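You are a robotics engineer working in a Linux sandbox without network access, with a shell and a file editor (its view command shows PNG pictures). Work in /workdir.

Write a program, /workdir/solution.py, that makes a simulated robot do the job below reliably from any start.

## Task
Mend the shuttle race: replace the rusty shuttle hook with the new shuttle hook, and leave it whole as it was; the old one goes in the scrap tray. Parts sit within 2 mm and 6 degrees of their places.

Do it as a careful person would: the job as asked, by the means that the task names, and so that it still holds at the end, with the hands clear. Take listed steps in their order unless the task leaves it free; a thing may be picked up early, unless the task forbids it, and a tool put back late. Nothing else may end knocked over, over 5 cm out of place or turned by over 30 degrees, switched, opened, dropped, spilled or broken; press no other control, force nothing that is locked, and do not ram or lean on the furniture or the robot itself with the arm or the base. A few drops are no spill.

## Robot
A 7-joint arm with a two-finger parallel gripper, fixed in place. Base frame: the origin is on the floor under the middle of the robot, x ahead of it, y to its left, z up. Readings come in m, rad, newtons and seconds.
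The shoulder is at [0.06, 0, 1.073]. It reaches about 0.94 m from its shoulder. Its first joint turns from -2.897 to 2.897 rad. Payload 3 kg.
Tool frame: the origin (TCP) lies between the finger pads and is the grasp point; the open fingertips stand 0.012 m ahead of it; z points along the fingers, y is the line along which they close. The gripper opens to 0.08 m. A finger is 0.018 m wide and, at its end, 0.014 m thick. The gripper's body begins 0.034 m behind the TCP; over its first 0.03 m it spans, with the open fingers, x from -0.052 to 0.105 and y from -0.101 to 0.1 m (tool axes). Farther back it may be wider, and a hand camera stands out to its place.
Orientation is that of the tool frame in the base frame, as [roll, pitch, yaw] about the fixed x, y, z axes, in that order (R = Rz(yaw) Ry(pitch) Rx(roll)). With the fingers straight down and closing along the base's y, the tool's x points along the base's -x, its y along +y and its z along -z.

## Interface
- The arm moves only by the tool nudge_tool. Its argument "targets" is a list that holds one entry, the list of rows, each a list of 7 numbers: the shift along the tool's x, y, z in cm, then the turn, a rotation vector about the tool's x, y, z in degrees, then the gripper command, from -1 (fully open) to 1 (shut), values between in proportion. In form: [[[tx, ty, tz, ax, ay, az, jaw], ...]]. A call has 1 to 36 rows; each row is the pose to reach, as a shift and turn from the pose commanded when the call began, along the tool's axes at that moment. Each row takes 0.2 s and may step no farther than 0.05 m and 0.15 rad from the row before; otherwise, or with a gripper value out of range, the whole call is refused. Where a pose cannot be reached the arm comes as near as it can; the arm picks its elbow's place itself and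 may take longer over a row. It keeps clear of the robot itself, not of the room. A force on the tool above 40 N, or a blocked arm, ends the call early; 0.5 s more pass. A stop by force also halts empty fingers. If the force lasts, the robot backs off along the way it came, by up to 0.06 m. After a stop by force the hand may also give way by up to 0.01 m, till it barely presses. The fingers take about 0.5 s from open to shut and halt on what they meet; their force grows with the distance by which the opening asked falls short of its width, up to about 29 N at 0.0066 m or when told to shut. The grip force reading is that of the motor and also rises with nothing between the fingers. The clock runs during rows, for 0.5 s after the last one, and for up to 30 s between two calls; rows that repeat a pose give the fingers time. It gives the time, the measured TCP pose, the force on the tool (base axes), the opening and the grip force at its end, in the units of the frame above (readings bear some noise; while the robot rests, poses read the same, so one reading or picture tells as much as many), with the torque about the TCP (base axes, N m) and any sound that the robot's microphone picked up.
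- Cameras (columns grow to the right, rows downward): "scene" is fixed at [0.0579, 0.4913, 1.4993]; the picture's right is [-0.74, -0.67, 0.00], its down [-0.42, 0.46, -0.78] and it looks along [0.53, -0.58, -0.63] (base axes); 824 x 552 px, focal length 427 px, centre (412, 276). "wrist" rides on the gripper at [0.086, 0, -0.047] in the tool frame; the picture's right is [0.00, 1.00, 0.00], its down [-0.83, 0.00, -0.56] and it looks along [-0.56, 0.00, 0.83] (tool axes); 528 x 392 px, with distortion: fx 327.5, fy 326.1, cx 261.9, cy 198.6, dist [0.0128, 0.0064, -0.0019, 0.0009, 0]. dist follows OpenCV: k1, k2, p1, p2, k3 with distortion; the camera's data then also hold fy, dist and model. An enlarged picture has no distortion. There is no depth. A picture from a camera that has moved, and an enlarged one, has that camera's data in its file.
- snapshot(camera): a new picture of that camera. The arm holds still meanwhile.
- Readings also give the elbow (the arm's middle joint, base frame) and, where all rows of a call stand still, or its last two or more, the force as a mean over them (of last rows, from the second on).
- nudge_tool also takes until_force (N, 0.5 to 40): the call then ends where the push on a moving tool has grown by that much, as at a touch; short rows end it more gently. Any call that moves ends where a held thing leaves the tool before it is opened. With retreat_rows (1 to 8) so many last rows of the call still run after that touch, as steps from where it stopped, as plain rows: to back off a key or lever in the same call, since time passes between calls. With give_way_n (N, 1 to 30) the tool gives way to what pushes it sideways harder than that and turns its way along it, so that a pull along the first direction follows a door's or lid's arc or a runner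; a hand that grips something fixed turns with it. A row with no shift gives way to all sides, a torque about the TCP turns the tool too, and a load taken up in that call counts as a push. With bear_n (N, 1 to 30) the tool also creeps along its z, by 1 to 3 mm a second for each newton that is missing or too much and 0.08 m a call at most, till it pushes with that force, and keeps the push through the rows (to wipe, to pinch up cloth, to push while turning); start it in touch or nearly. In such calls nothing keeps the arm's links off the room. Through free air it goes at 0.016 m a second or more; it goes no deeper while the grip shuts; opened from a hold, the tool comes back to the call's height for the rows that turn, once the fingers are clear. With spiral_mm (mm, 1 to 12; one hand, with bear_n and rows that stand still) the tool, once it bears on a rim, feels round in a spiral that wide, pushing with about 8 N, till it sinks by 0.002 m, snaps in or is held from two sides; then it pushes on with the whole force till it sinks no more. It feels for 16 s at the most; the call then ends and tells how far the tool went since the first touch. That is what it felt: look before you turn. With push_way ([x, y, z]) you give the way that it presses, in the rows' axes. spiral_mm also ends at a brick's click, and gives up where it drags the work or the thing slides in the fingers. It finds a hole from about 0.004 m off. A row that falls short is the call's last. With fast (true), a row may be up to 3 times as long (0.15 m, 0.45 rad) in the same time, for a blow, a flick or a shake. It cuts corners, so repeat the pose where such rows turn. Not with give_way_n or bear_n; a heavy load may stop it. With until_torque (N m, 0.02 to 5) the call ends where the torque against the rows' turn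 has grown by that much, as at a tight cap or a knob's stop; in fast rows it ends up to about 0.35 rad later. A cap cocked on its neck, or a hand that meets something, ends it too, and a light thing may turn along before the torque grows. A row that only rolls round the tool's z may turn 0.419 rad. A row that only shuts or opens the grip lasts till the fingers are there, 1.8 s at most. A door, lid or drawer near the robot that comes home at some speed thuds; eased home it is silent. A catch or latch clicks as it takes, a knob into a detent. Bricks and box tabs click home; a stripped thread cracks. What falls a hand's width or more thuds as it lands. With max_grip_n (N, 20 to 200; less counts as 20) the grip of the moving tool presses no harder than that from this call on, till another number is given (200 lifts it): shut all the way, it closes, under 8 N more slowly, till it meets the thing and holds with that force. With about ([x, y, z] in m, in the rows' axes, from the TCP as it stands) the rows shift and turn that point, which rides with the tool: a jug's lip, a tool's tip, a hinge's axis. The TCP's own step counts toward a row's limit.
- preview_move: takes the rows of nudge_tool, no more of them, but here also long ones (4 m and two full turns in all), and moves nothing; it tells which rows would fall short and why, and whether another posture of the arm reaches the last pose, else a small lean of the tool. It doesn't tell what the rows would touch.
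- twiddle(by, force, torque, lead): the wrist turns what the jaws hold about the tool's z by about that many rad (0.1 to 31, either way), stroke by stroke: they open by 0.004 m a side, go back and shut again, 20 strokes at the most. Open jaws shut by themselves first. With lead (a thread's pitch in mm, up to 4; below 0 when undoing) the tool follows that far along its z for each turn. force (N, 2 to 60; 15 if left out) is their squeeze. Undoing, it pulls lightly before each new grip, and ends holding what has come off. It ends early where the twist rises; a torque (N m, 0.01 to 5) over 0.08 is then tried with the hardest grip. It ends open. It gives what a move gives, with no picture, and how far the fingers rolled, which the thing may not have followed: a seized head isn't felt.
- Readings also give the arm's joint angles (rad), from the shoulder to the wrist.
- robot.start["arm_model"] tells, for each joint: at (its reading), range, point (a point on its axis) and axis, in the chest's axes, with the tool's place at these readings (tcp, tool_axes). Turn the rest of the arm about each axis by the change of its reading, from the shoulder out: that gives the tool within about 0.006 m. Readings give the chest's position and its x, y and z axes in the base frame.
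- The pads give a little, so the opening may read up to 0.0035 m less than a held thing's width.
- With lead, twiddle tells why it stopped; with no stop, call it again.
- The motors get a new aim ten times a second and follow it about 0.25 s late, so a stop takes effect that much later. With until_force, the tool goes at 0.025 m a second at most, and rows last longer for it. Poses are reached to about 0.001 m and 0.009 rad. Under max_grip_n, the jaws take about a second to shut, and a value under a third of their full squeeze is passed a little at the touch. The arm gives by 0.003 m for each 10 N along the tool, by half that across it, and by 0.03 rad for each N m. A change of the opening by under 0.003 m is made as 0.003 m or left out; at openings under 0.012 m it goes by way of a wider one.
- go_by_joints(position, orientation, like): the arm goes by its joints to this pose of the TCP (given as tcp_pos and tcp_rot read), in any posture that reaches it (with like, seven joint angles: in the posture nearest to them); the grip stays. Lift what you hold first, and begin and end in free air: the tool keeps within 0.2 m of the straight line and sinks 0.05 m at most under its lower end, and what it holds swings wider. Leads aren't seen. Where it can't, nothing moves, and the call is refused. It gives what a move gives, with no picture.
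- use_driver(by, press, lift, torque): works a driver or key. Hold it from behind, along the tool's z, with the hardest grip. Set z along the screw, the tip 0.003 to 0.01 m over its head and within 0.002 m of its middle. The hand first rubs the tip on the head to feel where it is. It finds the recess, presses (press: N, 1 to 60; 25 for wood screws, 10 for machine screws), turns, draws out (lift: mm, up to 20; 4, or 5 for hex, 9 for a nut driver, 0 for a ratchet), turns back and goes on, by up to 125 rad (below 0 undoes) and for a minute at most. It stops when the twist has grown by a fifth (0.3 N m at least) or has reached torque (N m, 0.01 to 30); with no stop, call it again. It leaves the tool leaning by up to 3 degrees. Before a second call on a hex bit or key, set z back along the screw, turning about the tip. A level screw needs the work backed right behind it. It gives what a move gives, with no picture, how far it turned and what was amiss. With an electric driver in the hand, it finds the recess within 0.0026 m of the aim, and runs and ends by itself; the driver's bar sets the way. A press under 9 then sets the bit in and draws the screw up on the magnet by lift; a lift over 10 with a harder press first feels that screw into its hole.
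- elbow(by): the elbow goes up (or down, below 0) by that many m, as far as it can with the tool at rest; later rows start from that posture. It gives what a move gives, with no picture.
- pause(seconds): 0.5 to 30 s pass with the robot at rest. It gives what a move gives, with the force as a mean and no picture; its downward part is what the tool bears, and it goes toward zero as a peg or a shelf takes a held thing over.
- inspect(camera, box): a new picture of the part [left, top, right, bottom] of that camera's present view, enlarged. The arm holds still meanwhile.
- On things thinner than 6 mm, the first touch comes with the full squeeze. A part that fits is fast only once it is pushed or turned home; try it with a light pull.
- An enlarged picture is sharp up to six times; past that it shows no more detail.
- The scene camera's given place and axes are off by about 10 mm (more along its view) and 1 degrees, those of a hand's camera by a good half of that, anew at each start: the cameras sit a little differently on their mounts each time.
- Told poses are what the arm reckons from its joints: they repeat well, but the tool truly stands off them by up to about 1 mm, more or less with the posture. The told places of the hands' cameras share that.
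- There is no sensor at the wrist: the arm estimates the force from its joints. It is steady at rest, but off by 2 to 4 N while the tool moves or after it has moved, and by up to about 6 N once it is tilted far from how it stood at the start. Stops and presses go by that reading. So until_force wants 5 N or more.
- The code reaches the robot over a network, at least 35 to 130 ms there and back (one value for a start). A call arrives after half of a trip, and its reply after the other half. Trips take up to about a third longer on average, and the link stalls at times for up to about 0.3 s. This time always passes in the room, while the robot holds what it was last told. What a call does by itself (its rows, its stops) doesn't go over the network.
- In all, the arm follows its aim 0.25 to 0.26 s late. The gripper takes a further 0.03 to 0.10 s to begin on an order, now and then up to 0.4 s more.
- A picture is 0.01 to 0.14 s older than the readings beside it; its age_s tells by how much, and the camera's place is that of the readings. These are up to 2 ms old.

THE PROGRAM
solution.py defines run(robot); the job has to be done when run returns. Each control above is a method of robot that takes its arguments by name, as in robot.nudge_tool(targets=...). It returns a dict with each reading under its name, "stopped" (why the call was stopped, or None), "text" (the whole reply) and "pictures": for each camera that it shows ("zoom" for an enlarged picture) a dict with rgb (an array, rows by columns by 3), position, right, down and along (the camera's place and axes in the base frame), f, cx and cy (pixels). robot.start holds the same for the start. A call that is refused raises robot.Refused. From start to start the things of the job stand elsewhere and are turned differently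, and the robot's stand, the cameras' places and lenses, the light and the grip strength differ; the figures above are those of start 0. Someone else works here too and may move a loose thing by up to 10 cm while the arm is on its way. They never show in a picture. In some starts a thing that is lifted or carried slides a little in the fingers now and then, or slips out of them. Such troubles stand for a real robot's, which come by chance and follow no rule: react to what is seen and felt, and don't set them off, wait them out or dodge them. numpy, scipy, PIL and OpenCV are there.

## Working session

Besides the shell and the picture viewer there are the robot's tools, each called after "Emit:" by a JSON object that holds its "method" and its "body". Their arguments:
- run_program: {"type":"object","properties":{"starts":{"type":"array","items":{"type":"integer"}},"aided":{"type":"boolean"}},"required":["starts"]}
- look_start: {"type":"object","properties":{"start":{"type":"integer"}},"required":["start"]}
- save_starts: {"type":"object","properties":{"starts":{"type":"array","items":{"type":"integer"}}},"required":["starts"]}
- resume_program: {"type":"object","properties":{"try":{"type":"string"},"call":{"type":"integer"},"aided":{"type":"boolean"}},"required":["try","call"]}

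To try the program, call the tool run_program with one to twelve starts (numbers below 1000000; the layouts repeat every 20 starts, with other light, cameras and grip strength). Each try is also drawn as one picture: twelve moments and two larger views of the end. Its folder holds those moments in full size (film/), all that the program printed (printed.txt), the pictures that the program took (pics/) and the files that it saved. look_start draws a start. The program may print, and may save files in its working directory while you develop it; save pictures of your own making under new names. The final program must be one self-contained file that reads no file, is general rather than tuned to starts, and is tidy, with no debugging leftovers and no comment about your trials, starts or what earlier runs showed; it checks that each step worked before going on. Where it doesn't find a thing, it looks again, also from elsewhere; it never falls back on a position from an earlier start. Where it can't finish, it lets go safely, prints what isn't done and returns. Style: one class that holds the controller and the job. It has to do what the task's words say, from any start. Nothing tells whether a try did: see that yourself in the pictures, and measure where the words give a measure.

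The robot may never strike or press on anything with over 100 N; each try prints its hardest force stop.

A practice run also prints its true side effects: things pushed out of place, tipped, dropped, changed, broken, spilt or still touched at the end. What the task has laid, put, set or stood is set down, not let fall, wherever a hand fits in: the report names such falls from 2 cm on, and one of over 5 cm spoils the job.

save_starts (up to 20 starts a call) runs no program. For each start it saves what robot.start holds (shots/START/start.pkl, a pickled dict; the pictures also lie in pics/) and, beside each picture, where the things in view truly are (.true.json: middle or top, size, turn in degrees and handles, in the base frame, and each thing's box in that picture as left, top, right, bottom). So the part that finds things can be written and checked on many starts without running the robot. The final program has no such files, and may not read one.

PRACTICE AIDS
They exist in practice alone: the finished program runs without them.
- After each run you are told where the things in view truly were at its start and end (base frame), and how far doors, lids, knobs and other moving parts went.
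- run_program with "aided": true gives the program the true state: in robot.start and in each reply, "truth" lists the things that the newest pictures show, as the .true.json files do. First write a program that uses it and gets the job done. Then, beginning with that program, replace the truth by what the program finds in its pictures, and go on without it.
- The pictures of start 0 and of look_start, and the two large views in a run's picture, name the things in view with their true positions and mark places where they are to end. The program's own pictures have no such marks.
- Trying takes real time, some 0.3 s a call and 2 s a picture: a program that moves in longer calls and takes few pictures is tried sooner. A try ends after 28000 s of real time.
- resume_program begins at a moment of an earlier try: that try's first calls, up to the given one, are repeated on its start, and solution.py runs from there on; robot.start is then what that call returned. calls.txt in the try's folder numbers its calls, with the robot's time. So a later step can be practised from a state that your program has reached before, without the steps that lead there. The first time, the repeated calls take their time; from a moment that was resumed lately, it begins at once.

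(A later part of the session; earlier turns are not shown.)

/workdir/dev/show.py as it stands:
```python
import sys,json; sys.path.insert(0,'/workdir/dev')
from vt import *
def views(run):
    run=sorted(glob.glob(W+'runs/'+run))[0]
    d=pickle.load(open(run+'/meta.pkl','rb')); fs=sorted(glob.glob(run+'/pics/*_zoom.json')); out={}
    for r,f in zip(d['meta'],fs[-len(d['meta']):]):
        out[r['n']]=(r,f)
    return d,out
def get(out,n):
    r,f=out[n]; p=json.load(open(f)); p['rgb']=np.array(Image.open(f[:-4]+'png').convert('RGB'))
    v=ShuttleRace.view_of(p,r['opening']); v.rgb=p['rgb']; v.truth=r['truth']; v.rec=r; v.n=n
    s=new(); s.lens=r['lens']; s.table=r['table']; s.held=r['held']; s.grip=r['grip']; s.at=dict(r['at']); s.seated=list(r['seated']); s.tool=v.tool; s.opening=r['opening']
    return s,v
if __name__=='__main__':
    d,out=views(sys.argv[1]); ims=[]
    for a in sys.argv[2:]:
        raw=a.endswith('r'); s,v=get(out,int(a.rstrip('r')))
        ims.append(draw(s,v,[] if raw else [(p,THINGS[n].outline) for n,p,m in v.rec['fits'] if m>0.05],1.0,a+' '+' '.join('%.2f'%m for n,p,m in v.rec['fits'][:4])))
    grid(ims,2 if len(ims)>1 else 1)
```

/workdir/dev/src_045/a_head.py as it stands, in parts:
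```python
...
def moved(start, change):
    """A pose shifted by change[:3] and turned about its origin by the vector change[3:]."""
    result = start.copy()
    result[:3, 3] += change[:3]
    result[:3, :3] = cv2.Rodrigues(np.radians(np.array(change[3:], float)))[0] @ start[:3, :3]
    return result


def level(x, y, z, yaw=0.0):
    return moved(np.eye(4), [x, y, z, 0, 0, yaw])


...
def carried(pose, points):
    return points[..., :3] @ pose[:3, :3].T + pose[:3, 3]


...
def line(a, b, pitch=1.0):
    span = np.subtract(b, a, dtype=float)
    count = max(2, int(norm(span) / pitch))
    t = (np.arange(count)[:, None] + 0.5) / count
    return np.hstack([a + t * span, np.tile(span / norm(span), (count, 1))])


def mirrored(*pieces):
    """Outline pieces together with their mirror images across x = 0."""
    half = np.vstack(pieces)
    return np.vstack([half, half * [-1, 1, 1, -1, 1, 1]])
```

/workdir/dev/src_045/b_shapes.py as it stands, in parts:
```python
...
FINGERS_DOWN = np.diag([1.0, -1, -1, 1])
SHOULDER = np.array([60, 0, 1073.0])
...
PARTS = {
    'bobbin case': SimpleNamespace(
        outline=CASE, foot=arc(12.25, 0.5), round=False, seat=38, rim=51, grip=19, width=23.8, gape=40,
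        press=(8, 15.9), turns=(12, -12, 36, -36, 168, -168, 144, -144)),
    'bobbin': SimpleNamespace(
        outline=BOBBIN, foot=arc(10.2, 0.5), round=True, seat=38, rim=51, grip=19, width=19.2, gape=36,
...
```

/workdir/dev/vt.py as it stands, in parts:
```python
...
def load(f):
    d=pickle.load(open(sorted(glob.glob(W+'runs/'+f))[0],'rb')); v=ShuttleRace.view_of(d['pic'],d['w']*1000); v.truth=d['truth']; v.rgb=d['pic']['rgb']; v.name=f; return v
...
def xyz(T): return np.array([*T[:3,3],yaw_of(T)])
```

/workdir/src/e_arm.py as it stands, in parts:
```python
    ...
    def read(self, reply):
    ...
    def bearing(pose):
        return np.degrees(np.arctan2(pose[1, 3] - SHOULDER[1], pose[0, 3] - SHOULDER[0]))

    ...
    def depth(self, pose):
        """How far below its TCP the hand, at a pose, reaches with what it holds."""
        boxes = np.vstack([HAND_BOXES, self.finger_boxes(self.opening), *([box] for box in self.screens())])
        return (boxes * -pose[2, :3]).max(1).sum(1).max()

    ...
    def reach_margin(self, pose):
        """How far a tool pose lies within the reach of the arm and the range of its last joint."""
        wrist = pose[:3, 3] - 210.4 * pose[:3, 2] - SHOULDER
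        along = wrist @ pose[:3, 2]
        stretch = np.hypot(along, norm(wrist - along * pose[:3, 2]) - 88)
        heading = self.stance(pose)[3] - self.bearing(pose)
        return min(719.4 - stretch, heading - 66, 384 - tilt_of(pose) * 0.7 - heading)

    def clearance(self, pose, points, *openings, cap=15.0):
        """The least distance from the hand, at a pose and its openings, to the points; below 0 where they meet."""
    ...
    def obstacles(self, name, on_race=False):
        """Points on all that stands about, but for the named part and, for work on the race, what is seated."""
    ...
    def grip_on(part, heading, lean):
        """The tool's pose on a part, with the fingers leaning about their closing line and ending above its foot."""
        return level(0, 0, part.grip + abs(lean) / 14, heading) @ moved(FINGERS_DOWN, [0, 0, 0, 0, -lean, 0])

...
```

Emit:
{"method": "run_program", "body": {"starts": [221,222,223,224,225,226,227,228,240,260,242,235], "aided": true}}

```text
start 221: the program ran to its end; ended at 237 s after 193 calls; force stops 0; side effects: none; picture: runs/048_start221/film.png
truly, at the start (base frame, m): race block middle [0.093, 0.782, 0.804], turned 59.0 degrees; new shuttle hook middle [0.093, 0.669, 0.784], turned 36.0 degrees; race ring middle [0.093, 0.782, 0.816], turned 59.0 degrees; bobbin case middle [0.082, 0.788, 0.823], turned 59.0 degrees; rusty shuttle hook middle [0.089, 0.784, 0.82], turned 59.0 degrees; race scrap top [0.06, 0.583, 0.781], turned 90.0 degrees; scrap tray middle [0.06, 0.583, 0.787], turned 90.0 degrees; thread spool middle [-0.056, 0.616, 0.809], turned -88.0 degrees; thread spool middle [-0.104, 0.568, 0.809], turned -9.0 degrees; thread spool middle [-0.104, 0.616, 0.809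], turned -171.0 degrees; thread spool middle [-0.056, 0.664, 0.809], turned -136.0 degrees; spool rack middle [-0.08, 0.64, 0.798], turned -90.0 degrees; thread spool middle [-0.104, 0.664, 0.809], turned -127.0 degrees; thread spool middle [-0.056, 0.712, 0.809], turned 18.0 degrees; lid middle [-0.22, 0.565, 0.844], turned -90.0 degrees; thread spool middle [-0.104, 0.712, 0.809], turned 135.0 degrees
truly, at the end (base frame, m): race block middle [0.093, 0.781, 0.804], turned 59.0 degrees; new shuttle hook middle [0.089, 0.784, 0.82], turned 60.0 degrees; race ring middle [0.093, 0.781, 0.816], turned 58.0 degrees; bobbin case middle [0.082, 0.788, 0.823], turned 59.0 degrees; rusty shuttle hook middle [0.054, 0.585, 0.788], turned 60.0 degrees; race scrap top [0.06, 0.583, 0.781], turned 90.0 degrees; scrap tray middle [0.06, 0.583, 0.787], turned 90.0 degrees; thread spool middle [-0.056, 0.616, 0.809], turned -88.0 degrees; thread spool middle [-0.056, 0.664, 0.809], turned -136.0 degrees; thread spool middle [-0.056, 0.712, 0.809], turned 18.0 degrees; thread spool middle [-0.104, 0.568, 0.809], turned -9.0 degrees; thread spool middle [-0.104, 0.616, 0.809], turned -171.0 degrees; thread spool middle [-0.104, 0.664, 0.809], turned -127.0 degrees; spool rack middle [-0.08, 0.64, 0.798], turned -90.0 degrees; thread spool middle [-0.104, 0.712, 0.809], turned 135.0 degrees; lid middle [-0.22, 0.565, 0.844], turned -90.0 degrees
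The new hook is in, the race is whole again and the rusty hook lies in the scrap tray.
calls 193 pics 51 robot s 237 real s 307

start 222: the program ran to its end; ended at 275 s after 213 calls; force stops 0; side effects: none; picture: runs/048_start222/film.png
truly, at the start (base frame, m): race block middle [0.023, 0.701, 0.804], turned 99.0 degrees; new shuttle hook middle [0.018, 0.822, 0.784], turned -125.0 degrees; race ring middle [0.023, 0.701, 0.816], turned 99.0 degrees; bobbin case middle [0.011, 0.699, 0.823], turned 99.0 degrees; rusty shuttle hook middle [0.019, 0.7, 0.82], turned 99.0 degrees; race scrap top [0.069, 0.567, 0.781], turned 148.0 degrees; scrap tray middle [0.069, 0.567, 0.787], turned 148.0 degrees; thread spool middle [-0.106, 0.616, 0.809], turned -88.0 degrees; thread spool middle [-0.106, 0.664, 0.809], turned -136.0 degrees; thread spool middle [-0.154, 0.568, 0.809], turned -9.0 degrees; thread spool middle [-0.154, 0.616, 0.809], turned -171.0 degrees; thread spool middle [-0.106, 0.712, 0.809], turned 18.0 degrees; spool rack middle [-0.13, 0.64, 0.798], turned -90.0 degrees; thread spool middle [-0.154, 0.664, 0.809], turned -127.0 degrees
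truly, at the end (base frame, m): race block middle [0.023, 0.701, 0.804], turned 99.0 degrees; new shuttle hook middle [0.019, 0.7, 0.82], turned 100.0 degrees; race ring middle [0.023, 0.701, 0.816], turned 100.0 degrees; bobbin case middle [0.011, 0.699, 0.823], turned 99.0 degrees; rusty shuttle hook middle [0.064, 0.563, 0.788], turned 100.0 degrees; race scrap top [0.069, 0.567, 0.781], turned 148.0 degrees; scrap tray middle [0.069, 0.567, 0.787], turned 148.0 degrees; thread spool middle [-0.106, 0.616, 0.809], turned -88.0 degrees; thread spool middle [-0.106, 0.664, 0.809], turned -136.0 degrees; thread spool middle [-0.154, 0.568, 0.809], turned -9.0 degrees; thread spool middle [-0.154, 0.616, 0.809], turned -171.0 degrees; thread spool middle [-0.106, 0.712, 0.809], turned 18.0 degrees; thread spool middle [-0.154, 0.664, 0.809], turned -127.0 degrees; spool rack middle [-0.13, 0.64, 0.798], turned -90.0 degrees; thread spool middle [-0.154, 0.712, 0.809], turned 135.0 degrees; lid middle [-0.27, 0.565, 0.844], turned -90.0 degrees
The new hook is in, the race is whole again and the rusty hook lies in the scrap tray.
calls 213 pics 55 robot s 275 real s 348

start 223: the program ran to its end; ended at 287 s after 220 calls; force stops 0; side effects: none; picture: runs/048_start223/film.png
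truly, at the start (base frame, m): race block middle [0.186, 0.732, 0.804], turned 56.0 degrees; new shuttle hook middle [0.233, 0.495, 0.784], turned -91.0 degrees; race ring middle [0.186, 0.732, 0.816], turned 56.0 degrees; bobbin case middle [0.176, 0.739, 0.823], turned 56.0 degrees; rusty shuttle hook middle [0.182, 0.734, 0.82], turned 56.0 degrees; race scrap top [0.177, 0.569, 0.781], turned 0.0 degrees; scrap tray middle [0.177, 0.569, 0.787], turned 0.0 degrees
truly, at the end (base frame, m): race block middle [0.186, 0.732, 0.804], turned 56.0 degrees; new shuttle hook middle [0.182, 0.734, 0.82], turned 57.0 degrees; race ring middle [0.186, 0.732, 0.816], turned 56.0 degrees; bobbin case middle [0.176, 0.739, 0.823], turned 56.0 degrees; rusty shuttle hook middle [0.172, 0.571, 0.788], turned 57.0 degrees; race scrap top [0.177, 0.569, 0.781], turned 0.0 degrees; scrap tray middle [0.177, 0.569, 0.787], turned 0.0 degrees; thread spool middle [-0.006, 0.566, 0.809], turned -88.0 degrees; thread spool middle [-0.006, 0.614, 0.809], turned -136.0 degrees; thread spool middle [-0.054, 0.518, 0.809], turned -9.0 degrees; thread spool middle [-0.054, 0.566, 0.809], turned -171.0 degrees; thread spool middle [-0.006, 0.662, 0.809], turned 18.0 degrees; thread spool middle [-0.054, 0.614, 0.809], turned -127.0 degrees; spool rack middle [-0.03, 0.59, 0.798], turned -90.0 degrees; thread spool middle [-0.054, 0.662, 0.809], turned 135.0 degrees; button middle [-0.142, 0.621, 0.777], turned -76.0 degrees
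The new hook is in, the race is whole again and the rusty hook lies in the scrap tray.
calls 220 pics 55 robot s 287 real s 381

start 224: the program ran to its end; ended at 246 s after 191 calls; force stops 0; side effects: none; picture: runs/048_start224/film.png
truly, at the start (base frame, m): race block middle [0.165, 0.789, 0.804], turned 112.0 degrees; new shuttle hook middle [0.219, 0.667, 0.784], turned -26.0 degrees; race ring middle [0.165, 0.789, 0.816], turned 112.0 degrees; bobbin case middle [0.153, 0.785, 0.823], turned 112.0 degrees; race scrap top [0.11, 0.633, 0.781], turned 90.0 degrees
truly, at the end (base frame, m): race block middle [0.165, 0.789, 0.804], turned 112.0 degrees; new shuttle hook middle [0.16, 0.788, 0.82], turned 112.0 degrees; race ring middle [0.165, 0.789, 0.816], turned 111.0 degrees; bobbin case middle [0.153, 0.784, 0.823], turned 115.0 degrees; rusty shuttle hook middle [0.103, 0.624, 0.788], turned 112.0 degrees; race scrap top [0.11, 0.633, 0.781], turned 90.0 degrees; scrap tray middle [0.11, 0.633, 0.787], turned 90.0 degrees; thread spool middle [-0.006, 0.666, 0.809], turned -88.0 degrees; thread spool middle [-0.006, 0.714, 0.809], turned -136.0 degrees; thread spool middle [-0.054, 0.618, 0.809], turned -9.0 degrees; thread spool middle [-0.054, 0.666, 0.809], turned -171.0 degrees; thread spool middle [-0.006, 0.762, 0.809], turned 18.0 degrees; thread spool middle [-0.054, 0.714, 0.809], turned -127.0 degrees; spool rack middle [-0.03, 0.69, 0.798], turned -90.0 degrees; thread spool middle [-0.054, 0.762, 0.809], turned 135.0 degrees; lid middle [-0.17, 0.615, 0.844], turned -90.0 degrees
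The new hook is in, the race is whole again and the rusty hook lies in the scrap tray.
calls 191 pics 51 robot s 246 real s 314

start 225: the program ran to its end; ended at 268 s after 215 calls; force stops 0; side effects: none; picture: runs/048_start225/film.png
truly, at the start (base frame, m): race block middle [0.105, 0.801, 0.804], turned 96.0 degrees; new shuttle hook middle [0.064, 0.67, 0.784], turned 61.0 degrees; race ring middle [0.105, 0.801, 0.816], turned 96.0 degrees; bobbin case middle [0.092, 0.8, 0.823], turned 96.0 degrees; rusty shuttle hook middle [0.1, 0.801, 0.82], turned 96.0 degrees; race scrap top [0.101, 0.567, 0.781], turned -170.0 degrees; lid middle [-0.22, 0.565, 0.844], turned -90.0 degrees; small jar middle [-0.22, 0.565, 0.811], turned -90.0 degrees; thread spool middle [-0.104, 0.568, 0.809], turned -9.0 degrees; thread spool middle [-0.104, 0.616, 0.809], turned -171.0 degrees; thread spool middle [-0.056, 0.616, 0.809], turned -88.0 degrees; button middle [-0.194, 0.637, 0.777], turned -87.0 degrees; button middle [-0.23, 0.638, 0.777], turned -40.0 degrees; thread spool middle [-0.104, 0.664, 0.809], turned -127.0 degrees; spool rack middle [-0.08, 0.64, 0.798], turned -90.0 degrees; thread spool middle [-0.056, 0.664, 0.809], turned -136.0 degrees
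truly, at the end (base frame, m): race block middle [0.105, 0.801, 0.804], turned 96.0 degrees; new shuttle hook middle [0.1, 0.8, 0.82], turned 96.0 degrees; race ring middle [0.105, 0.801, 0.816], turned 96.0 degrees; bobbin case middle [0.092, 0.8, 0.823], turned 95.0 degrees; rusty shuttle hook middle [0.095, 0.563, 0.788], turned 97.0 degrees; race scrap top [0.101, 0.567, 0.781], turned -170.0 degrees; scrap tray middle [0.101, 0.567, 0.787], turned -170.0 degrees; thread spool middle [-0.056, 0.616, 0.809], turned -88.0 degrees; thread spool middle [-0.056, 0.664, 0.809], turned -136.0 degrees; thread spool middle [-0.104, 0.568, 0.809], turned -9.0 degrees; thread spool middle [-0.104, 0.616, 0.809], turned -171.0 degrees; thread spool middle [-0.056, 0.712, 0.809], turned 18.0 degrees; thread spool middle [-0.104, 0.664, 0.809], turned -127.0 degrees; spool rack middle [-0.08, 0.64, 0.798], turned -90.0 degrees; thread spool middle [-0.104, 0.712, 0.809], turned 135.0 degrees; lid middle [-0.22, 0.565, 0.844], turned -90.0 degrees
The new hook is in, the race is whole again and the rusty hook lies in the scrap tray.
calls 215 pics 56 robot s 268 real s 343

start 226: the program ran to its end; ended at 233 s after 193 calls; force stops 0; side effects: none; picture: runs/048_start226/film.png
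truly, at the start (base frame, m): race block middle [0.006, 0.767, 0.804], turned 100.0 degrees; new shuttle hook middle [0.09, 0.544, 0.784], turned 151.0 degrees; race ring middle [0.006, 0.767, 0.816], turned 100.0 degrees; bobbin case middle [-0.006, 0.765, 0.823], turned 100.0 degrees; race scrap top [-0.006, 0.612, 0.781], turned 123.0 degrees; scrap tray middle [-0.006, 0.612, 0.787], turned 123.0 degrees; thread spool middle [-0.156, 0.616, 0.809], turned -88.0 degrees; thread spool middle [-0.204, 0.568, 0.809], turned -9.0 degrees; thread spool middle [-0.156, 0.664, 0.809], turned -136.0 degrees
truly, at the end (base frame, m): race block middle [0.006, 0.767, 0.804], turned 100.0 degrees; new shuttle hook middle [0.001, 0.766, 0.82], turned 101.0 degrees; race ring middle [0.006, 0.767, 0.816], turned 100.0 degrees; bobbin case middle [-0.006, 0.765, 0.823], turned 100.0 degrees; rusty shuttle hook middle [-0.012, 0.611, 0.788], turned 101.0 degrees; race scrap top [-0.006, 0.612, 0.781], turned 123.0 degrees; scrap tray middle [-0.006, 0.612, 0.787], turned 123.0 degrees; thread spool middle [-0.156, 0.616, 0.809], turned -88.0 degrees; thread spool middle [-0.156, 0.664, 0.809], turned -136.0 degrees; thread spool middle [-0.156, 0.712, 0.809], turned 18.0 degrees; thread spool middle [-0.204, 0.568, 0.809], turned -9.0 degrees; thread spool middle [-0.204, 0.616, 0.809], turned -171.0 degrees; thread spool middle [-0.204, 0.664, 0.809], turned -127.0 degrees; spool rack middle [-0.18, 0.64, 0.798], turned -90.0 degrees; thread spool middle [-0.204, 0.712, 0.809], turned 135.0 degrees; lid middle [-0.32, 0.565, 0.844], turned -90.0 degrees
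The new hook is in, the race is whole again and the rusty hook lies in the scrap tray.
calls 193 pics 51 robot s 233 real s 309

start 227: the program ran to its end; ended at 282 s after 213 calls; force stops 0; side effects: none; picture: runs/048_start227/film.png
truly, at the start (base frame, m): race block middle [0.192, 0.776, 0.804], turned 86.0 degrees; new shuttle hook middle [0.281, 0.677, 0.784], turned -54.0 degrees; race ring middle [0.192, 0.776, 0.816], turned 86.0 degrees; bobbin case middle [0.179, 0.777, 0.823], turned 86.0 degrees; rusty shuttle hook middle [0.187, 0.776, 0.82], turned 86.0 degrees; race scrap top [0.177, 0.651, 0.781], turned 158.0 degrees
truly, at the end (base frame, m): race block middle [0.192, 0.776, 0.804], turned 86.0 degrees; new shuttle hook middle [0.188, 0.777, 0.82], turned 86.0 degrees; race ring middle [0.192, 0.776, 0.816], turned 85.0 degrees; bobbin case middle [0.179, 0.777, 0.823], turned 86.0 degrees; rusty shuttle hook middle [0.17, 0.651, 0.788], turned 86.0 degrees; race scrap top [0.177, 0.651, 0.781], turned 158.0 degrees; scrap tray middle [0.177, 0.651, 0.787], turned 158.0 degrees; thread spool middle [0.044, 0.666, 0.809], turned -88.0 degrees; thread spool middle [0.044, 0.714, 0.809], turned -136.0 degrees; thread spool middle [-0.004, 0.618, 0.809], turned -9.0 degrees; thread spool middle [-0.004, 0.666, 0.809], turned -171.0 degrees; thread spool middle [0.044, 0.762, 0.809], turned 18.0 degrees; thread spool middle [-0.004, 0.714, 0.809], turned -127.0 degrees; spool rack middle [0.02, 0.69, 0.798], turned -90.0 degrees; thread spool middle [-0.004, 0.762, 0.809], turned 135.0 degrees; button middle [-0.094, 0.687, 0.777], turned -87.0 degrees
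Setback: the race ring slipped out of the fingers.
The new hook is in, the race is whole again and the rusty hook lies in the scrap tray.
calls 213 pics 56 robot s 282 real s 368

start 228: the program ran to its end; ended at 307 s after 221 calls; force stops 0; side effects: none; picture: runs/048_start228/film.png
truly, at the start (base frame, m): race block middle [0.595, 0.455, 0.804], turned 41.0 degrees; new shuttle hook middle [0.53, 0.348, 0.784], turned 120.0 degrees; race ring middle [0.595, 0.455, 0.816], turned 41.0 degrees; bobbin case middle [0.587, 0.464, 0.823], turned 41.0 degrees; race scrap top [0.464, 0.265, 0.781], turned 39.0 degrees; scrap tray middle [0.464, 0.265, 0.787], turned 39.0 degrees
truly, at the end (base frame, m): race block middle [0.595, 0.455, 0.804], turned 41.0 degrees; new shuttle hook middle [0.592, 0.457, 0.82], turned 40.0 degrees; race ring middle [0.595, 0.455, 0.816], turned 42.0 degrees; bobbin case middle [0.587, 0.464, 0.823], turned 39.0 degrees; rusty shuttle hook middle [0.461, 0.269, 0.788], turned 42.0 degrees; race scrap top [0.464, 0.265, 0.781], turned 39.0 degrees; scrap tray middle [0.464, 0.265, 0.787], turned 39.0 degrees; thread spool middle [0.361, 0.44, 0.809], turned -133.0 degrees; thread spool middle [0.394, 0.474, 0.809], turned 179.0 degrees; thread spool middle [0.428, 0.508, 0.809], turned -27.0 degrees; thread spool middle [0.293, 0.44, 0.809], turned -54.0 degrees; thread spool middle [0.327, 0.474, 0.809], turned 144.0 degrees; thread spool middle [0.361, 0.508, 0.809], turned -172.0 degrees; spool rack middle [0.361, 0.474, 0.798], turned -135.0 degrees; thread spool middle [0.394, 0.542, 0.809], turned 90.0 degrees; lid middle [0.208, 0.52, 0.844], turned -135.0 degrees
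The new hook is in, the race is whole again and the rusty hook lies in the scrap tray.
calls 221 pics 56 robot s 306 real s 379

start 240: the program ran to its end; ended at 424 s after 234 calls; force stops 0; side effects: none; picture: runs/048_start240/film.png
truly, at the start (base frame, m): race block middle [0.713, 0.443, 0.804], turned 73.0 degrees; new shuttle hook middle [0.785, 0.524, 0.784], turned 152.0 degrees; race ring middle [0.713, 0.443, 0.816], turned 73.0 degrees; bobbin case middle [0.701, 0.446, 0.823], turned 73.0 degrees; race scrap top [0.636, 0.325, 0.781], turned -72.0 degrees; scrap tray middle [0.636, 0.325, 0.787], turned -72.0 degrees; thread spool middle [0.434, 0.511, 0.809], turned -54.0 degrees; thread spool middle [0.502, 0.511, 0.809], turned -133.0 degrees; thread spool middle [0.468, 0.544, 0.809], turned 144.0 degrees; thread spool middle [0.536, 0.544, 0.809], turned 179.0 degrees; spool rack middle [0.502, 0.544, 0.798], turned -135.0 degrees
truly, at the end (base frame, m): race block middle [0.713, 0.443, 0.804], turned 73.0 degrees; new shuttle hook middle [0.792, 0.525, 0.784], turned 144.0 degrees; green bobbin middle [0.585, 0.474, 0.783], turned 73.0 degrees; race ring middle [0.546, 0.409, 0.782], turned 88.0 degrees; bobbin case middle [0.615, 0.438, 0.785], turned 73.0 degrees; rusty shuttle hook middle [0.628, 0.325, 0.788], turned 77.0 degrees; race scrap top [0.636, 0.325, 0.781], turned -73.0 degrees; scrap tray middle [0.636, 0.325, 0.787], turned -73.0 degrees; thread spool middle [0.502, 0.511, 0.809], turned -133.0 degrees; thread spool middle [0.536, 0.544, 0.809], turned 179.0 degrees; thread spool middle [0.57, 0.578, 0.809], turned -27.0 degrees; thread spool middle [0.434, 0.511, 0.809], turned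 -54.0 degrees; thread spool middle [0.468, 0.544, 0.809], turned 144.0 degrees; thread spool middle [0.502, 0.578, 0.809], turned -172.0 degrees; spool rack middle [0.502, 0.544, 0.798], turned -135.0 degrees; thread spool middle [0.536, 0.612, 0.809], turned 90.0 degrees
Setback: the fingers missed the new hook.
Setback: the fingers met something over the new hook.
Setback: the fingers met something over the new hook.
Setback: the fingers met something over the new hook.
Setback: the fingers met something over the new hook.
Setback: the fingers missed the new hook.
Setback: the fingers met something over the new hook.
Setback: the fingers met something over the new hook.
Setback: the fingers missed the new hook.
Setback: the fingers met something over the new hook.
Stopped: the fingers met something over the new hook. Not done: new hook to the race, race ring to the race, bobbin to the race, bobbin case to the race
calls 234 pics 57 robot s 424 real s 415

start 260: the program ran to its end; ended at 277 s after 207 calls; force stops 0; side effects: none; picture: runs/048_start260/film.png
truly, at the start (base frame, m): race block middle [0.713, 0.443, 0.804], turned 73.0 degrees; new shuttle hook middle [0.785, 0.524, 0.784], turned 152.0 degrees; race ring middle [0.713, 0.443, 0.816], turned 73.0 degrees; bobbin case middle [0.701, 0.446, 0.823], turned 73.0 degrees; race scrap top [0.636, 0.325, 0.781], turned -72.0 degrees; lid middle [0.35, 0.59, 0.844], turned -135.0 degrees; small jar middle [0.35, 0.59, 0.811], turned -135.0 degrees; thread spool middle [0.434, 0.511, 0.809], turned -54.0 degrees; button middle [0.395, 0.649, 0.777], turned -85.0 degrees; thread spool middle [0.468, 0.544, 0.809], turned 144.0 degrees; button middle [0.42, 0.623, 0.777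], turned -132.0 degrees; thread spool middle [0.502, 0.511, 0.809], turned -133.0 degrees; button middle [0.42, 0.677, 0.777], turned -112.0 degrees; button middle [0.445, 0.646, 0.777], turned -121.0 degrees; thread spool middle [0.502, 0.578, 0.809], turned -172.0 degrees
truly, at the end (base frame, m): race block middle [0.713, 0.443, 0.804], turned 73.0 degrees; new shuttle hook middle [0.709, 0.443, 0.82], turned 74.0 degrees; race ring middle [0.713, 0.443, 0.816], turned 73.0 degrees; bobbin case middle [0.701, 0.446, 0.823], turned 76.0 degrees; rusty shuttle hook middle [0.63, 0.325, 0.788], turned 74.0 degrees; race scrap top [0.636, 0.325, 0.781], turned -72.0 degrees; scrap tray middle [0.636, 0.325, 0.787], turned -72.0 degrees; thread spool middle [0.502, 0.511, 0.809], turned -133.0 degrees; thread spool middle [0.536, 0.544, 0.809], turned 179.0 degrees; thread spool middle [0.434, 0.511, 0.809], turned -54.0 degrees; thread spool middle [0.468, 0.544, 0.809], turned 144.0 degrees; thread spool middle [0.57, 0.578, 0.809], turned -27.0 degrees; thread spool middle [0.502, 0.578, 0.809], turned -172.0 degrees; spool rack middle [0.502, 0.544, 0.798], turned -135.0 degrees; thread spool middle [0.536, 0.612, 0.809], turned 90.0 degrees; lid middle [0.35, 0.59, 0.844], turned -135.0 degrees
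The new hook is in, the race is whole again and the rusty hook lies in the scrap tray.
calls 207 pics 52 robot s 277 real s 349

start 242: the program ran to its end; ended at 278 s after 217 calls; force stops 0; side effects: none; picture: runs/048_start242/film.png
truly, at the start (base frame, m): race block middle [0.023, 0.701, 0.804], turned 99.0 degrees; new shuttle hook middle [0.018, 0.822, 0.784], turned -125.0 degrees; race ring middle [0.023, 0.701, 0.816], turned 99.0 degrees; bobbin case middle [0.011, 0.699, 0.823], turned 99.0 degrees; rusty shuttle hook middle [0.019, 0.7, 0.82], turned 99.0 degrees; race scrap top [0.069, 0.567, 0.781], turned 148.0 degrees; lid middle [-0.27, 0.565, 0.844], turned -90.0 degrees; small jar middle [-0.27, 0.565, 0.811], turned -90.0 degrees; thread spool middle [-0.154, 0.568, 0.809], turned -9.0 degrees; thread spool middle [-0.154, 0.616, 0.809], turned -171.0 degrees; thread spool middle [-0.106, 0.616, 0.809], turned -88.0 degrees; button middle [-0.244, 0.637, 0.777], turned -87.0 degrees; button middle [-0.28, 0.638, 0.777], turned -40.0 degrees
truly, at the end (base frame, m): race block middle [0.023, 0.701, 0.804], turned 99.0 degrees; new shuttle hook middle [0.019, 0.701, 0.82], turned 100.0 degrees; race ring middle [0.023, 0.701, 0.816], turned 98.0 degrees; bobbin case middle [0.011, 0.699, 0.823], turned 100.0 degrees; rusty shuttle hook middle [0.061, 0.568, 0.788], turned 99.0 degrees; race scrap top [0.069, 0.567, 0.781], turned 148.0 degrees; scrap tray middle [0.069, 0.567, 0.787], turned 148.0 degrees; thread spool middle [-0.106, 0.616, 0.809], turned -88.0 degrees; thread spool middle [-0.106, 0.664, 0.809], turned -136.0 degrees; thread spool middle [-0.154, 0.568, 0.809], turned -9.0 degrees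; thread spool middle [-0.106, 0.712, 0.809], turned 18.0 degrees; thread spool middle [-0.154, 0.616, 0.809], turned -171.0 degrees; thread spool middle [-0.154, 0.664, 0.809], turned -127.0 degrees; spool rack middle [-0.13, 0.64, 0.798], turned -90.0 degrees; thread spool middle [-0.154, 0.712, 0.809], turned 135.0 degrees; lid middle [-0.27, 0.565, 0.844], turned -90.0 degrees
The new hook is in, the race is whole again and the rusty hook lies in the scrap tray.
calls 217 pics 55 robot s 278 real s 348

start 235: the program ran to its end; ended at 240 s after 198 calls; force stops 0; side effects: none; picture: runs/048_start235/film.png
truly, at the start (base frame, m): race block middle [0.843, -0.1, 0.804], turned -2.0 degrees; new shuttle hook middle [0.718, -0.108, 0.784], turned -41.0 degrees; race ring middle [0.843, -0.1, 0.816], turned -2.0 degrees; bobbin case middle [0.843, -0.088, 0.823], turned -2.0 degrees; race scrap top [0.683, -0.01, 0.781], turned 0.0 degrees; scrap tray middle [0.683, -0.01, 0.787], turned 0.0 degrees
truly, at the end (base frame, m): race block middle [0.843, -0.1, 0.804], turned -2.0 degrees; new shuttle hook middle [0.843, -0.096, 0.82], turned -1.0 degrees; race ring middle [0.843, -0.1, 0.816], turned -1.0 degrees; bobbin case middle [0.843, -0.088, 0.823], turned -1.0 degrees; rusty shuttle hook middle [0.683, -0.004, 0.788], turned -2.0 degrees; race scrap top [0.683, -0.01, 0.781], turned 0.0 degrees; scrap tray middle [0.683, -0.01, 0.787], turned 0.0 degrees; thread spool middle [0.716, 0.106, 0.809], turned -178.0 degrees; thread spool middle [0.764, 0.106, 0.809], turned 134.0 degrees; thread spool middle [0.668, 0.154, 0.809], turned -99.0 degrees; thread spool middle [0.812, 0.106, 0.809], turned -72.0 degrees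; thread spool middle [0.716, 0.154, 0.809], turned 99.0 degrees; thread spool middle [0.764, 0.154, 0.809], turned 143.0 degrees; spool rack middle [0.74, 0.13, 0.798], turned 180.0 degrees; thread spool middle [0.812, 0.154, 0.809], turned 45.0 degrees; lid middle [0.665, 0.27, 0.844], turned 180.0 degrees
The new hook is in, the race is whole again and the rusty hook lies in the scrap tray.
calls 198 pics 52 robot s 240 real s 303
```

```bash
cd /workdir; awk '/BRING new hook/{f=1} f' runs/048_start240/log.txt | grep "PICK\|feel\|new hook 20\|0. 0. 0. 1.\]" | cut -c1-150 | head -36; echo; awk '/BRING new hook/{f=1} f' runs/048_start260/log.txt | grep "PICK\|feel\|new hook 20\|0. 0. 0. 1.\]\|hold" | cut -c1-190 | head -5; awk '/BRING new hook/{f=1} f' runs/048_start240/log.txt | grep -n "look \[" | head -3
```

```text
101 125.8  spot 101 new hook 20 [787.9 527.8 777.8 y153.5 t0.0] m 0.68  TRUE [787.0 527.7 777.0 y152.0 t0]
101 125.8 PICK new hook [782.0 527.2 802.0 y5.9 t44.0] turn -58 room 0.5 reach 2.1
103 129.5    nudge 5 [-12.32  -0.82  11.83   0.13  -0.18  -0.12   0.55] feel -> [780.5 527.2 802.1] F [-0.8, 2.5, 2.4] w 17.6  
104 130.9    nudge 2 [0. 0. 0. 0. 0. 0. 1.]  -> [780.5 526.9 801.4] F [0.1, 3.4, 1.8] w 0.0  
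115 154.7  spot 115 new hook 20 [795.3 528.5 779.3 y143.1 t0.0] m 0.80  TRUE [794.5 528.4 777.0 y144.0 t0]
115 154.7 PICK new hook [789.5 526.9 801.4 y15.7 t44.0] turn -37 room -2.0 reach 2.0
118 161.9    nudge 5 [-11.33  -0.28  11.33  -0.    -0.12  -0.09   0.55] feel -> [789.2 525.3 805.4] F [0.4, 1.3, 4.5] w 17.2 stopped in row 5: the for
128 184.5  spot 128 new hook 20 [795.6 528.5 779.2 y143.2 t0.0] m 0.80  TRUE [794.5 528.4 777.0 y144.0 t0]
128 184.5 PICK new hook [789.8 526.8 801.5 y15.7 t46.0] turn -37 room -3.0 reach 3.3
131 191.7    nudge 5 [-11.95  -0.48  11.24   0.02  -0.18   0.4    0.55] feel -> [788.7 526.6 807.9] F [-0.8, 1.3, 3.1] w 17.0 stopped in row 5: the fo
141 213.9  spot 141 new hook 20 [795.3 528.7 779.3 y143.1 t0.0] m 0.80  TRUE [794.5 528.4 777.0 y144.0 t0]
141 213.9 PICK new hook [789.6 527.1 801.5 y15.7 t46.0] turn -37 room -3.0 reach 3.3
144 221.2    nudge 4 [-11.37   0.55  10.89  -0.16  -0.18   0.07   0.55] feel -> [789.3 527.2 808.1] F [1.4, 2.4, 3.3] w 17.0 stopped in row 4: the for
154 243.6  spot 154 new hook 20 [795.4 528.7 779.3 y143.1 t0.0] m 0.80  TRUE [794.5 528.4 777.0 y144.0 t0]
154 243.6 PICK new hook [789.6 527.0 801.6 y15.7 t46.0] turn -37 room -3.2 reach 3.3
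157 250.3    nudge 4 [-11.48  -0.63  10.99   0.41   0.51  -0.09   0.55] feel -> [789.1 526.4 807.9] F [-1.7, 1.3, 2.2] w 17.8 stopped in row 4: the fo
167 274.0  spot 167 new hook 20 [795.6 528.7 779.3 y143.2 t0.0] m 0.81  TRUE [794.5 528.4 777.0 y144.0 t0]
167 274.0 PICK new hook [789.8 527.0 803.4 y15.7 t44.0] turn -37 room -2.2 reach 2.2
170 281.0    nudge 4 [-10.97   0.04  11.52   0.08  -0.29  -0.05   0.55] feel -> [788.6 525.9 805. ] F [0.3, 1.9, 5.1] w 17.6 stopped in row 4: the for
171 282.5    nudge 2 [0. 0. 0. 0. 0. 0. 1.]  -> [789.2 525.8 805.3] F [0.2, 3.0, 1.8] w 0.0  
182 307.1  spot 182 new hook 20 [795.3 528.7 779.2 y143.2 t0.0] m 0.78  TRUE [794.5 528.4 777.0 y144.0 t0]
182 307.1 PICK new hook [789.6 527.1 801.5 y15.7 t46.0] turn -37 room -3.1 reach 3.3
185 314.6    nudge 5 [-11.37  -0.39  11.49   0.25   0.16   0.07   0.55] feel -> [788.6 526.4 807.7] F [-0.8, 1.9, 2.9] w 17.0 stopped in row 5: the fo
195 338.1  spot 195 new hook 20 [795.3 528.7 779.3 y143.1 t0.0] m 0.82  TRUE [794.5 528.4 777.0 y144.0 t0]
197 340.2  spot 197 new hook 20 [795.7 528.7 779.6 y143.2 t0.0] m 0.81  TRUE [794.5 528.4 777.0 y144.0 t0]
198 342.0 PICK new hook [789.9 527.1 801.9 y15.7 t46.0] turn -38 room -2.6 reach 3.2
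201 348.7    nudge 4 [-10.79  -0.01  11.74   0.13  -0.12   0.08   0.55] feel -> [789.6 526.8 808. ] F [-1.5, 1.1, 3.5] w 17.2 stopped in row 4: the fo
211 371.6  spot 211 new hook 20 [795.3 528.6 779.3 y143.1 t0.0] m 0.80  TRUE [794.5 528.4 777.0 y144.0 t0]
213 373.6  spot 213 new hook 20 [795.9 528.7 779.6 y143.2 t0.0] m 0.78  TRUE [794.5 528.4 777.0 y144.0 t0]
213 373.6 PICK new hook [790.5 526.1 803.6 y25.7 t42.0] turn -28 room -2.2 reach 3.5
216 381.0    nudge 4 [-10.08  -0.83  11.63   0.11   0.12   0.23   0.55] feel -> [790.3 526.4 805.7] F [2.7, 5.1, 4.7] w 17.0  
217 382.5    nudge 2 [0. 0. 0. 0. 0. 0. 1.]  -> [790.5 525.8 804.9] F [0.7, 2.5, 5.4] w 0.0  
228 407.8  spot 228 new hook 20 [795.6 528.7 779.2 y143.1 t0.0] m 0.81  TRUE [794.5 528.4 777.0 y144.0 t0]
228 407.8 PICK new hook [789.8 527.0 801.5 y15.7 t46.0] turn -37 room -3.1 reach 3.1
231 415.1    nudge 5 [-12.05  -0.77  12.21  -0.37   0.11  -0.     0.55] feel -> [788.8 527.  808. ] F [-0.1, 2.8, 4.4] w 17.0 stopped in row 5: the fo

101 126.4  spot 101 new hook 20 [788.2 527.9 777.2 y151.7 t0.0] m 0.66  TRUE [787.0 527.7 777.0 y152.0 t0]
101 126.4 PICK new hook [785.3 527.3 801.3 y10.9 t44.0] turn -51 room 0.1 reach 2.6
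103 129.9    nudge 5 [-11.55  -0.33  11.45  -0.25  -0.12   0.04   0.55] feel -> [784.  527.5 801.4] F [0.2, 1.6, 2.8] w 18.5  
104 132.0    nudge 2 [0. 0. 0. 0. 0. 0. 1.]  -> [783.8 527.6 801.2] F [2.6, 2.4, 1.4] w 3.6  
105 132.0  hold 105  new hook grip [-14.1    0.05  19.37] change [-0.04  0.05 -0.6 ] [-0.    0.01  0.18] m 0.71 [787.7 528.4 777.6 y151.5 t0.1] TRUE [787.0 528.7 777.0 y151.0 t0]
3:101 125.8   look [779.4 526.3 865.6 y6.1 t42.1]
16:110 142.2   look [698.8 357.1 1090.7 y-146.0 t0.0]
19:112 144.6   look [539.8 406.4 1090.5 y-146.1 t0.2]
```

```bash
cd /workdir/dev; cat > q.py <<'E'
from show import *
d,out=views('048_start240'); s,v=get(out,101); s.tall=d['tall']; s.mat=d['mat']
name='new hook'; s.table=777; print(xyz(s.at['block']))
plate=carried(s.at['block'],mirrored(line((55,-42.5,24),(55,42.5,24)),line((0,-42.5,24),(55,-42.5,24))))
def T(x,y,z,h,l): return level(x,y,z,h)@moved(FINGERS_DOWN,[0,0,0,0,-l,0])
for a in [(789.2,525.3,805.4,15.7,44),(788.7,526.6,807.9,15.7,46),(789.2,525.8,805.3,15.7,44),(790.5,525.8,804.9,25.7,42),(783.6,528,801.3,11,44),(783.5,528.3,802.5,11,44),(784.9,527,803.4,11,44),(783.8,527.6,801.2,11,44),(780.5,526.9,801.4,5.9,44)]:
    t=T(*a); p=carried(inv(t),plate); p=p[(abs(p[:,1])<17)&(p[:,0]>-52)&(p[:,0]<-22)]
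    k=p[:,2].argmin(); print(a,'room %.1f'%s.clearance(t,plate,18),'deepest',p[k],'reach %.1f'%s.reach_margin(t))
pose=level(787.8,528,777); b=s.bearing(pose); pts=np.vstack([s.obstacles(name),plate]); pts=pts[norm(pts[:,:2]-pose[:2,3],axis=1)<190]
res=[]
for lean,side,px,dl in product(range(28,55,1),range(-50,11,4),(-5,-2,1,4),(-20,-10,0,10,20)):
    t=level(*pose[:2,3],792,b+side)@moved(level(0,0,0,dl)@FINGERS_DOWN,[0,0,0,0,-lean,0])@level(-px,0,-7.5)
    if s.reach_margin(t)>3.5 and t[2,3]-s.depth(t)>778: res.append((s.clearance(t,pts,18,cap=12),lean,side,px,dl,s.reach_margin(t),np.degrees(np.arcsin(t[2,1]))))
res=np.array(res)
for dl in (-20,-10,0,10,20):
  for px in (-5,-2,1,4):
    r=res[(res[:,4]==dl)&(res[:,3]==px)]
    if len(r): print(r[r[:,0].argmax()])
E
python3 q.py
```

```text
[714.32 442.28 778.94  73.39]
(789.2, 525.3, 805.4, 15.7, 44) room -3.4 deepest [-51.61  10.51 -46.41] reach 4.1
(788.7, 526.6, 807.9, 15.7, 46) room -2.7 deepest [-51.66  11.89 -46.35] reach 5.8
(789.2, 525.8, 805.3, 15.7, 44) room -3.3 deepest [-51.64  10.99 -46.57] reach 3.8
(790.5, 525.8, 804.9, 25.7, 42) room -3.6 deepest [-51.72   1.55 -43.92] reach 4.0
(783.6, 528, 801.3, 11, 44) room -1.3 deepest [-51.4   14.77 -51.91] reach 3.6
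(783.5, 528.3, 802.5, 11, 44) room -1.0 deepest [-51.56  15.55 -50.4 ] reach 3.7
(784.9, 527, 803.4, 11, 44) room -1.1 deepest [-51.72  14.93 -49.31] reach 3.6
(783.8, 527.6, 801.2, 11, 44) room -1.7 deepest [-51.41  14.34 -52.07] reach 3.6Traceback (most recent call last):
  File "/workdir/dev/q.py", line 8, in <module>
    k=p[:,2].argmin(); print(a,'room %.1f'%s.clearance(t,plate,18),'deepest',p[k],'reach %.1f'%s.reach_margin(t))
ValueError: attempt to get argmin of an empty sequence
```

```bash
cd /workdir/dev; sed -i "s/s.table=777; print(xyz(s.at\['block'\]))/s.table=777; s.at['block']=level(713.7,443,777,73.3)/; s/k=p\[:,2\].argmin(); print(a,'room %.1f'%s.clearance(t,plate,18),'deepest',p\[k\],/print(a,'room %.1f'%s.clearance(t,plate,18),/" q.py; python3 q.py; grep CAL ../runs/048_start2[246]0/log.txt ../runs/046_start220/log.txt ../runs/045_start200/log.txt| cut -c1-200
```

```text
(789.2, 525.3, 805.4, 15.7, 44) room -3.1 reach 4.1
(788.7, 526.6, 807.9, 15.7, 46) room -2.2 reach 5.8
(789.2, 525.8, 805.3, 15.7, 44) room -3.0 reach 3.8
(790.5, 525.8, 804.9, 25.7, 42) room -2.2 reach 4.0
(783.6, 528, 801.3, 11, 44) room -1.2 reach 3.6
(783.5, 528.3, 802.5, 11, 44) room -0.7 reach 3.7
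(784.9, 527, 803.4, 11, 44) room -1.0 reach 3.6
(783.8, 527.6, 801.2, 11, 44) room -1.5 reach 3.6
(780.5, 526.9, 801.4, 5.9, 44) room 1.2 reach 3.2
[ -2.81  40.     6.    -5.   -20.     3.67 -12.7 ]
[ -2.9   38.     2.    -2.   -20.     3.55 -12.16]
[ -3.01  37.     2.     1.   -20.     4.14 -11.88]
[ -3.22  42.   -14.    -5.   -10.     4.49  -6.67]
[ -2.77  38.     2.    -2.   -10.     3.51  -6.14]
[ -3.53  37.    -2.     1.   -10.     4.15  -6.  ]
[ -3.97  36.    -6.     4.   -10.     4.35  -5.86]
[ -2.11  47.   -26.    -5.     0.     3.72   0.  ]
[ -2.77  46.   -26.    -2.     0.     4.15   0.  ]
[ -2.88  44.   -26.     1.     0.     3.75   0.  ]
[ -3.64  43.   -26.     4.     0.     4.23   0.  ]
[ -3.77  51.   -30.    -5.    10.     3.64   7.76]
[ -4.38  49.   -30.    -2.    10.     3.54   7.53]
[ -5.44  48.   -30.     1.    10.     4.17   7.41]
[ -5.4   38.   -18.     4.    10.     3.67   6.14]
../runs/048_start240/log.txt: 15  13.7  CAL [ 7.22 -2.7   5.07] [ 0.54 -0.36  0.31] f 0.00 [710.4 441.0 777.6 y73.5 t0.0] TRUE [713.0 443.0 777.0 y73.0 t0]
../runs/048_start240/log.txt: 23  29.8  CAL [ 7.69 -2.9   5.93] [-0.05 -0.25  0.28] f 0.05 [714.1 442.2 778.8 y73.4 t0.1] TRUE [713.0 443.0 777.0 y73.0 t0]
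../runs/048_start260/log.txt: 15  13.9  CAL [ 7.6  -4.96  1.8 ] [ 0.72  0.74 -0.1 ] f -0.00 [711.2 439.6 777.1 y73.4 t0.0] TRUE [713.0 443.0 777.0 y73.0 t0]
../runs/048_start260/log.txt: 23  29.6  CAL [ 8.05 -5.4   2.59] [ 0.19  1.03 -0.09] f 0.09 [714.2 442.2 777.6 y73.3 t0.1] TRUE [713.0 443.0 777.0 y73.0 t0]
../runs/046_start220/log.txt: 15  12.8  CAL [  3.22  -2.69 -15.83] [ 1.12 -0.5   0.44] f 0.01 [710.7 440.4 775.6 y73.6 t0.0] TRUE [713.0 443.0 777.0 y74.0 t0]
../runs/046_start220/log.txt: 23  28.2  CAL [  3.83  -3.04 -15.01] [ 0.59 -0.3   0.45] f 0.05 [713.5 442.8 777.0 y73.4 t0.1] TRUE [713.0 443.0 777.0 y74.0 t0]
../runs/045_start200/log.txt: 15  13.7  CAL [-3.14  4.06 -1.46] [ 0.07 -0.18  0.03] f 0.00 [712.3 441.3 776.4 y73.6 t0.0] TRUE [713.0 443.0 777.0 y74.0 t0]
../runs/045_start200/log.txt: 23  28.9  CAL [-2.84  3.73 -1.07] [-0.23  0.03  0.02] f 0.07 [713.8 441.5 777.2 y73.4 t0.0] TRUE [713.0 443.0 777.0 y74.0 t0]
```

```bash
cd /workdir/dev; cat > q.py <<'E'
from show import *
d,out=views('048_start240'); s,v=get(out,101); s.tall=d['tall']; s.mat=d['mat']
name='new hook'; s.table=777; s.at['block']=level(713.7,443,777,73.3)
plate=carried(s.at['block'],mirrored(line((55,-42.5,24),(55,42.5,24),3),line((0,-42.5,24),(55,-42.5,24),3)))
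for xy in ((787.8,528),(795.3,528.7),(802,533)):
  pose=level(*xy,777); b=s.bearing(pose); pts=np.vstack([s.obstacles(name),plate]); pts=pts[norm(pts[:,:2]-pose[:2,3],axis=1)<190]
  res=[]
  for lean,side,short,aside in product(range(28,55,2),range(-40,11,3),(0,3),(-30,-20,-10,0,10,20,30)):
    t=level(*pose[:3,3],b+side)@level(-short,aside,0)@s.grip_on(PARTS[name],0,lean)
    if s.reach_margin(t)>4 and t[2,3]-s.depth(t)>778: res.append((s.clearance(t,pts,18+2*abs(aside),cap=12),lean,side,short,aside,s.reach_margin(t),*carried(inv(t),pose[:3,3]+[0,0,15])))
  res=np.array(res); print(xy)
  for a in (-30,-20,-10,0,10,20,30):
    r=res[(res[:,4]==a)] if len(res) else []
    if len(r): print(r[r[:,0].argmax()])
E
python3 q.py
```

```text
(787.8, 528)
[ -2.25  34.   -22.     3.   -30.     4.03  -1.11 -30.     7.01]
[ -2.97  38.   -10.     3.   -20.     5.77  -1.77 -20.     7.14]
[ -3.25  38.   -10.     3.   -10.     4.11  -1.77 -10.     7.14]
[ -2.69  46.   -25.     3.     0.     4.02  -3.16  -0.     7.22]
[ -2.26  48.   -19.     3.    10.     4.57  -3.51  10.     7.2 ]
[ -1.54  48.   -13.     3.    20.     4.63  -3.51  20.     7.2 ]
(795.3, 528.7)
[ -3.66  40.   -13.     3.   -30.     4.02  -2.11 -30.     7.18]
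[ -6.28  52.   -37.     3.   -20.     4.72  -4.23 -20.     7.11]
[ -6.76  52.   -28.     3.   -10.     4.5   -4.23 -10.     7.11]
(802, 533)
[ -9.29  54.   -37.     3.   -30.     4.23  -4.59 -30.     7.05]
```

```bash
cd /workdir/dev; python3 - <<'E'
s=open('q.py').read()
s=s.replace("for xy in","""def rm(pose):
    wrist = pose[:3, 3] - 210.4 * pose[:3, 2] - SHOULDER; along = wrist @ pose[:3, 2]
    return 719.4-np.hypot(along, norm(wrist - along * pose[:3, 2]) - 88)
def j7(pose):
    wrist = pose[:3, 3] - 210.4 * pose[:3, 2] - SHOULDER
    return np.degrees(np.arctan2(wrist@pose[:3,1],wrist@pose[:3,0]))
s.reach_margin=rm
for xy in""").replace("range(-40,11,3)","range(-15,31,3)").replace("*carried(inv(t),pose[:3,3]+[0,0,15])","j7(t)").replace("print(r[r[:,0].argmax()])","print(r[r[:,0].argmax()], [q[q[:,0].argmax()] for q in [r[r[:,6]<22]] if len(q)])")
open('q.py','w').write(s)
E
python3 q.py; python3 - <<'E'
import pickle
s=pickle.load(open('/workdir/shots/0/start.pkl','rb'))
print([ (j['at'],j['range']) for j in s['arm_model']['joints']][-3:] if 'joints' in s['arm_model'] else s['arm_model'])
E
```

```text
(787.8, 528)
[ -1.81  36.    -9.     3.   -30.     4.53 -11.28] [array([ -1.81,  36.  ,  -9.  ,   3.  , -30.  ,   4.53, -11.28])]
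[ -2.8   38.    -9.     3.   -20.     5.61 -12.86] [array([ -2.8 ,  38.  ,  -9.  ,   3.  , -20.  ,   5.61, -12.86])]
[ -3.29  38.    -9.     3.   -10.     4.13 -13.88] [array([ -3.29,  38.  ,  -9.  ,   3.  , -10.  ,   4.13, -13.88])]
[ -4.65  40.   -12.     3.     0.     4.03 -20.68] [array([ -4.65,  40.  , -12.  ,   3.  ,   0.  ,   4.03, -20.68])]
[ -3.63  46.   -15.     3.    10.     5.29 -30.98] [array([ -3.63,  46.  , -15.  ,   3.  ,  10.  ,   5.29, -30.98])]
[ -0.4   46.   -12.     3.    20.     4.17 -26.67] [array([ -0.4 ,  46.  , -12.  ,   3.  ,  20.  ,   4.17, -26.67])]
[  0.74  44.    -6.     3.    30.     4.59 -15.38] [array([  0.74,  44.  ,  -6.  ,   3.  ,  30.  ,   4.59, -15.38])]
(795.3, 528.7)
[ -4.64  40.   -15.     3.   -30.     4.51 -22.58] [array([ -4.64,  40.  , -15.  ,   3.  , -30.  ,   4.51, -22.58])]
[ -6.3   44.    -9.     3.   -20.     4.65 -15.1 ] [array([ -6.3 ,  44.  ,  -9.  ,   3.  , -20.  ,   4.65, -15.1 ])]
[ -8.64  46.   -15.     3.   -10.     4.32 -28.77] [array([ -8.64,  46.  , -15.  ,   3.  , -10.  ,   4.32, -28.77])]
[ -9.04  52.   -15.     3.     0.     4.03 -36.11] [array([ -9.04,  52.  , -15.  ,   3.  ,   0.  ,   4.03, -36.11])]
[-8.15 46.   12.    3.   10.    4.43 23.18] [array([-9.16, 46.  ,  6.  ,  3.  , 10.  ,  4.11, 11.22])]
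[-6.73 44.   18.    3.   20.    5.64 31.31] [array([-7.17, 46.  ,  3.  ,  3.  , 20.  ,  4.11,  3.65])]
[-3.52 40.   24.    3.   30.    5.24 36.62] [array([-3.64, 46.  ,  3.  ,  3.  , 30.  ,  4.36,  2.32])]
(802, 533)
[-9.62 50.   30.    3.   30.    4.83 55.15] []
{'at': [0.38362, -0.63635, 0.0192, 2.57366, 0.01222, 1.20288, 0.39113], 'range': [[-2.86234, 2.86234], [-1.72788, 1.72788], [-2.86234, 2.86234], [0.10472, 3.03687], [-2.86234, 2.86234], [-0.57596, 3.12414], [-3.64774, 2.07694]], 'point': [[0.06, 0.0, 0.0], [0.06, 0.0, 0.0], [-0.1141, -0.0703, 0.2542], [-0.0532, -0.044, 0.3032], [0.3046, 0.1062, 0.2425], [0.3046, 0.1062, 0.2425], [0.386, 0.14, 0.1357]], 'axis': [[0.0, 0.0, 1.0], [-0.3742, 0.9273, 0.0], [-0.5511, -0.2224, 0.8043], [-0.3885, 0.9214, -0.0114], [0.8618, 0.3589, -0.3585], [-0.3845, 0.9231, 0.0], [0.0013, 0.0005, -1.0]], 'slides': [False, False, False, False, False, False, False], 'tcp': [0.3861, 0.1401, 0.0357], 'tool_axes': [[-1.0, -0.0036, -0.0013], [-0.0036, 1.0, 0.0005], [0.0013, 0.0005, -1.0]]}
```

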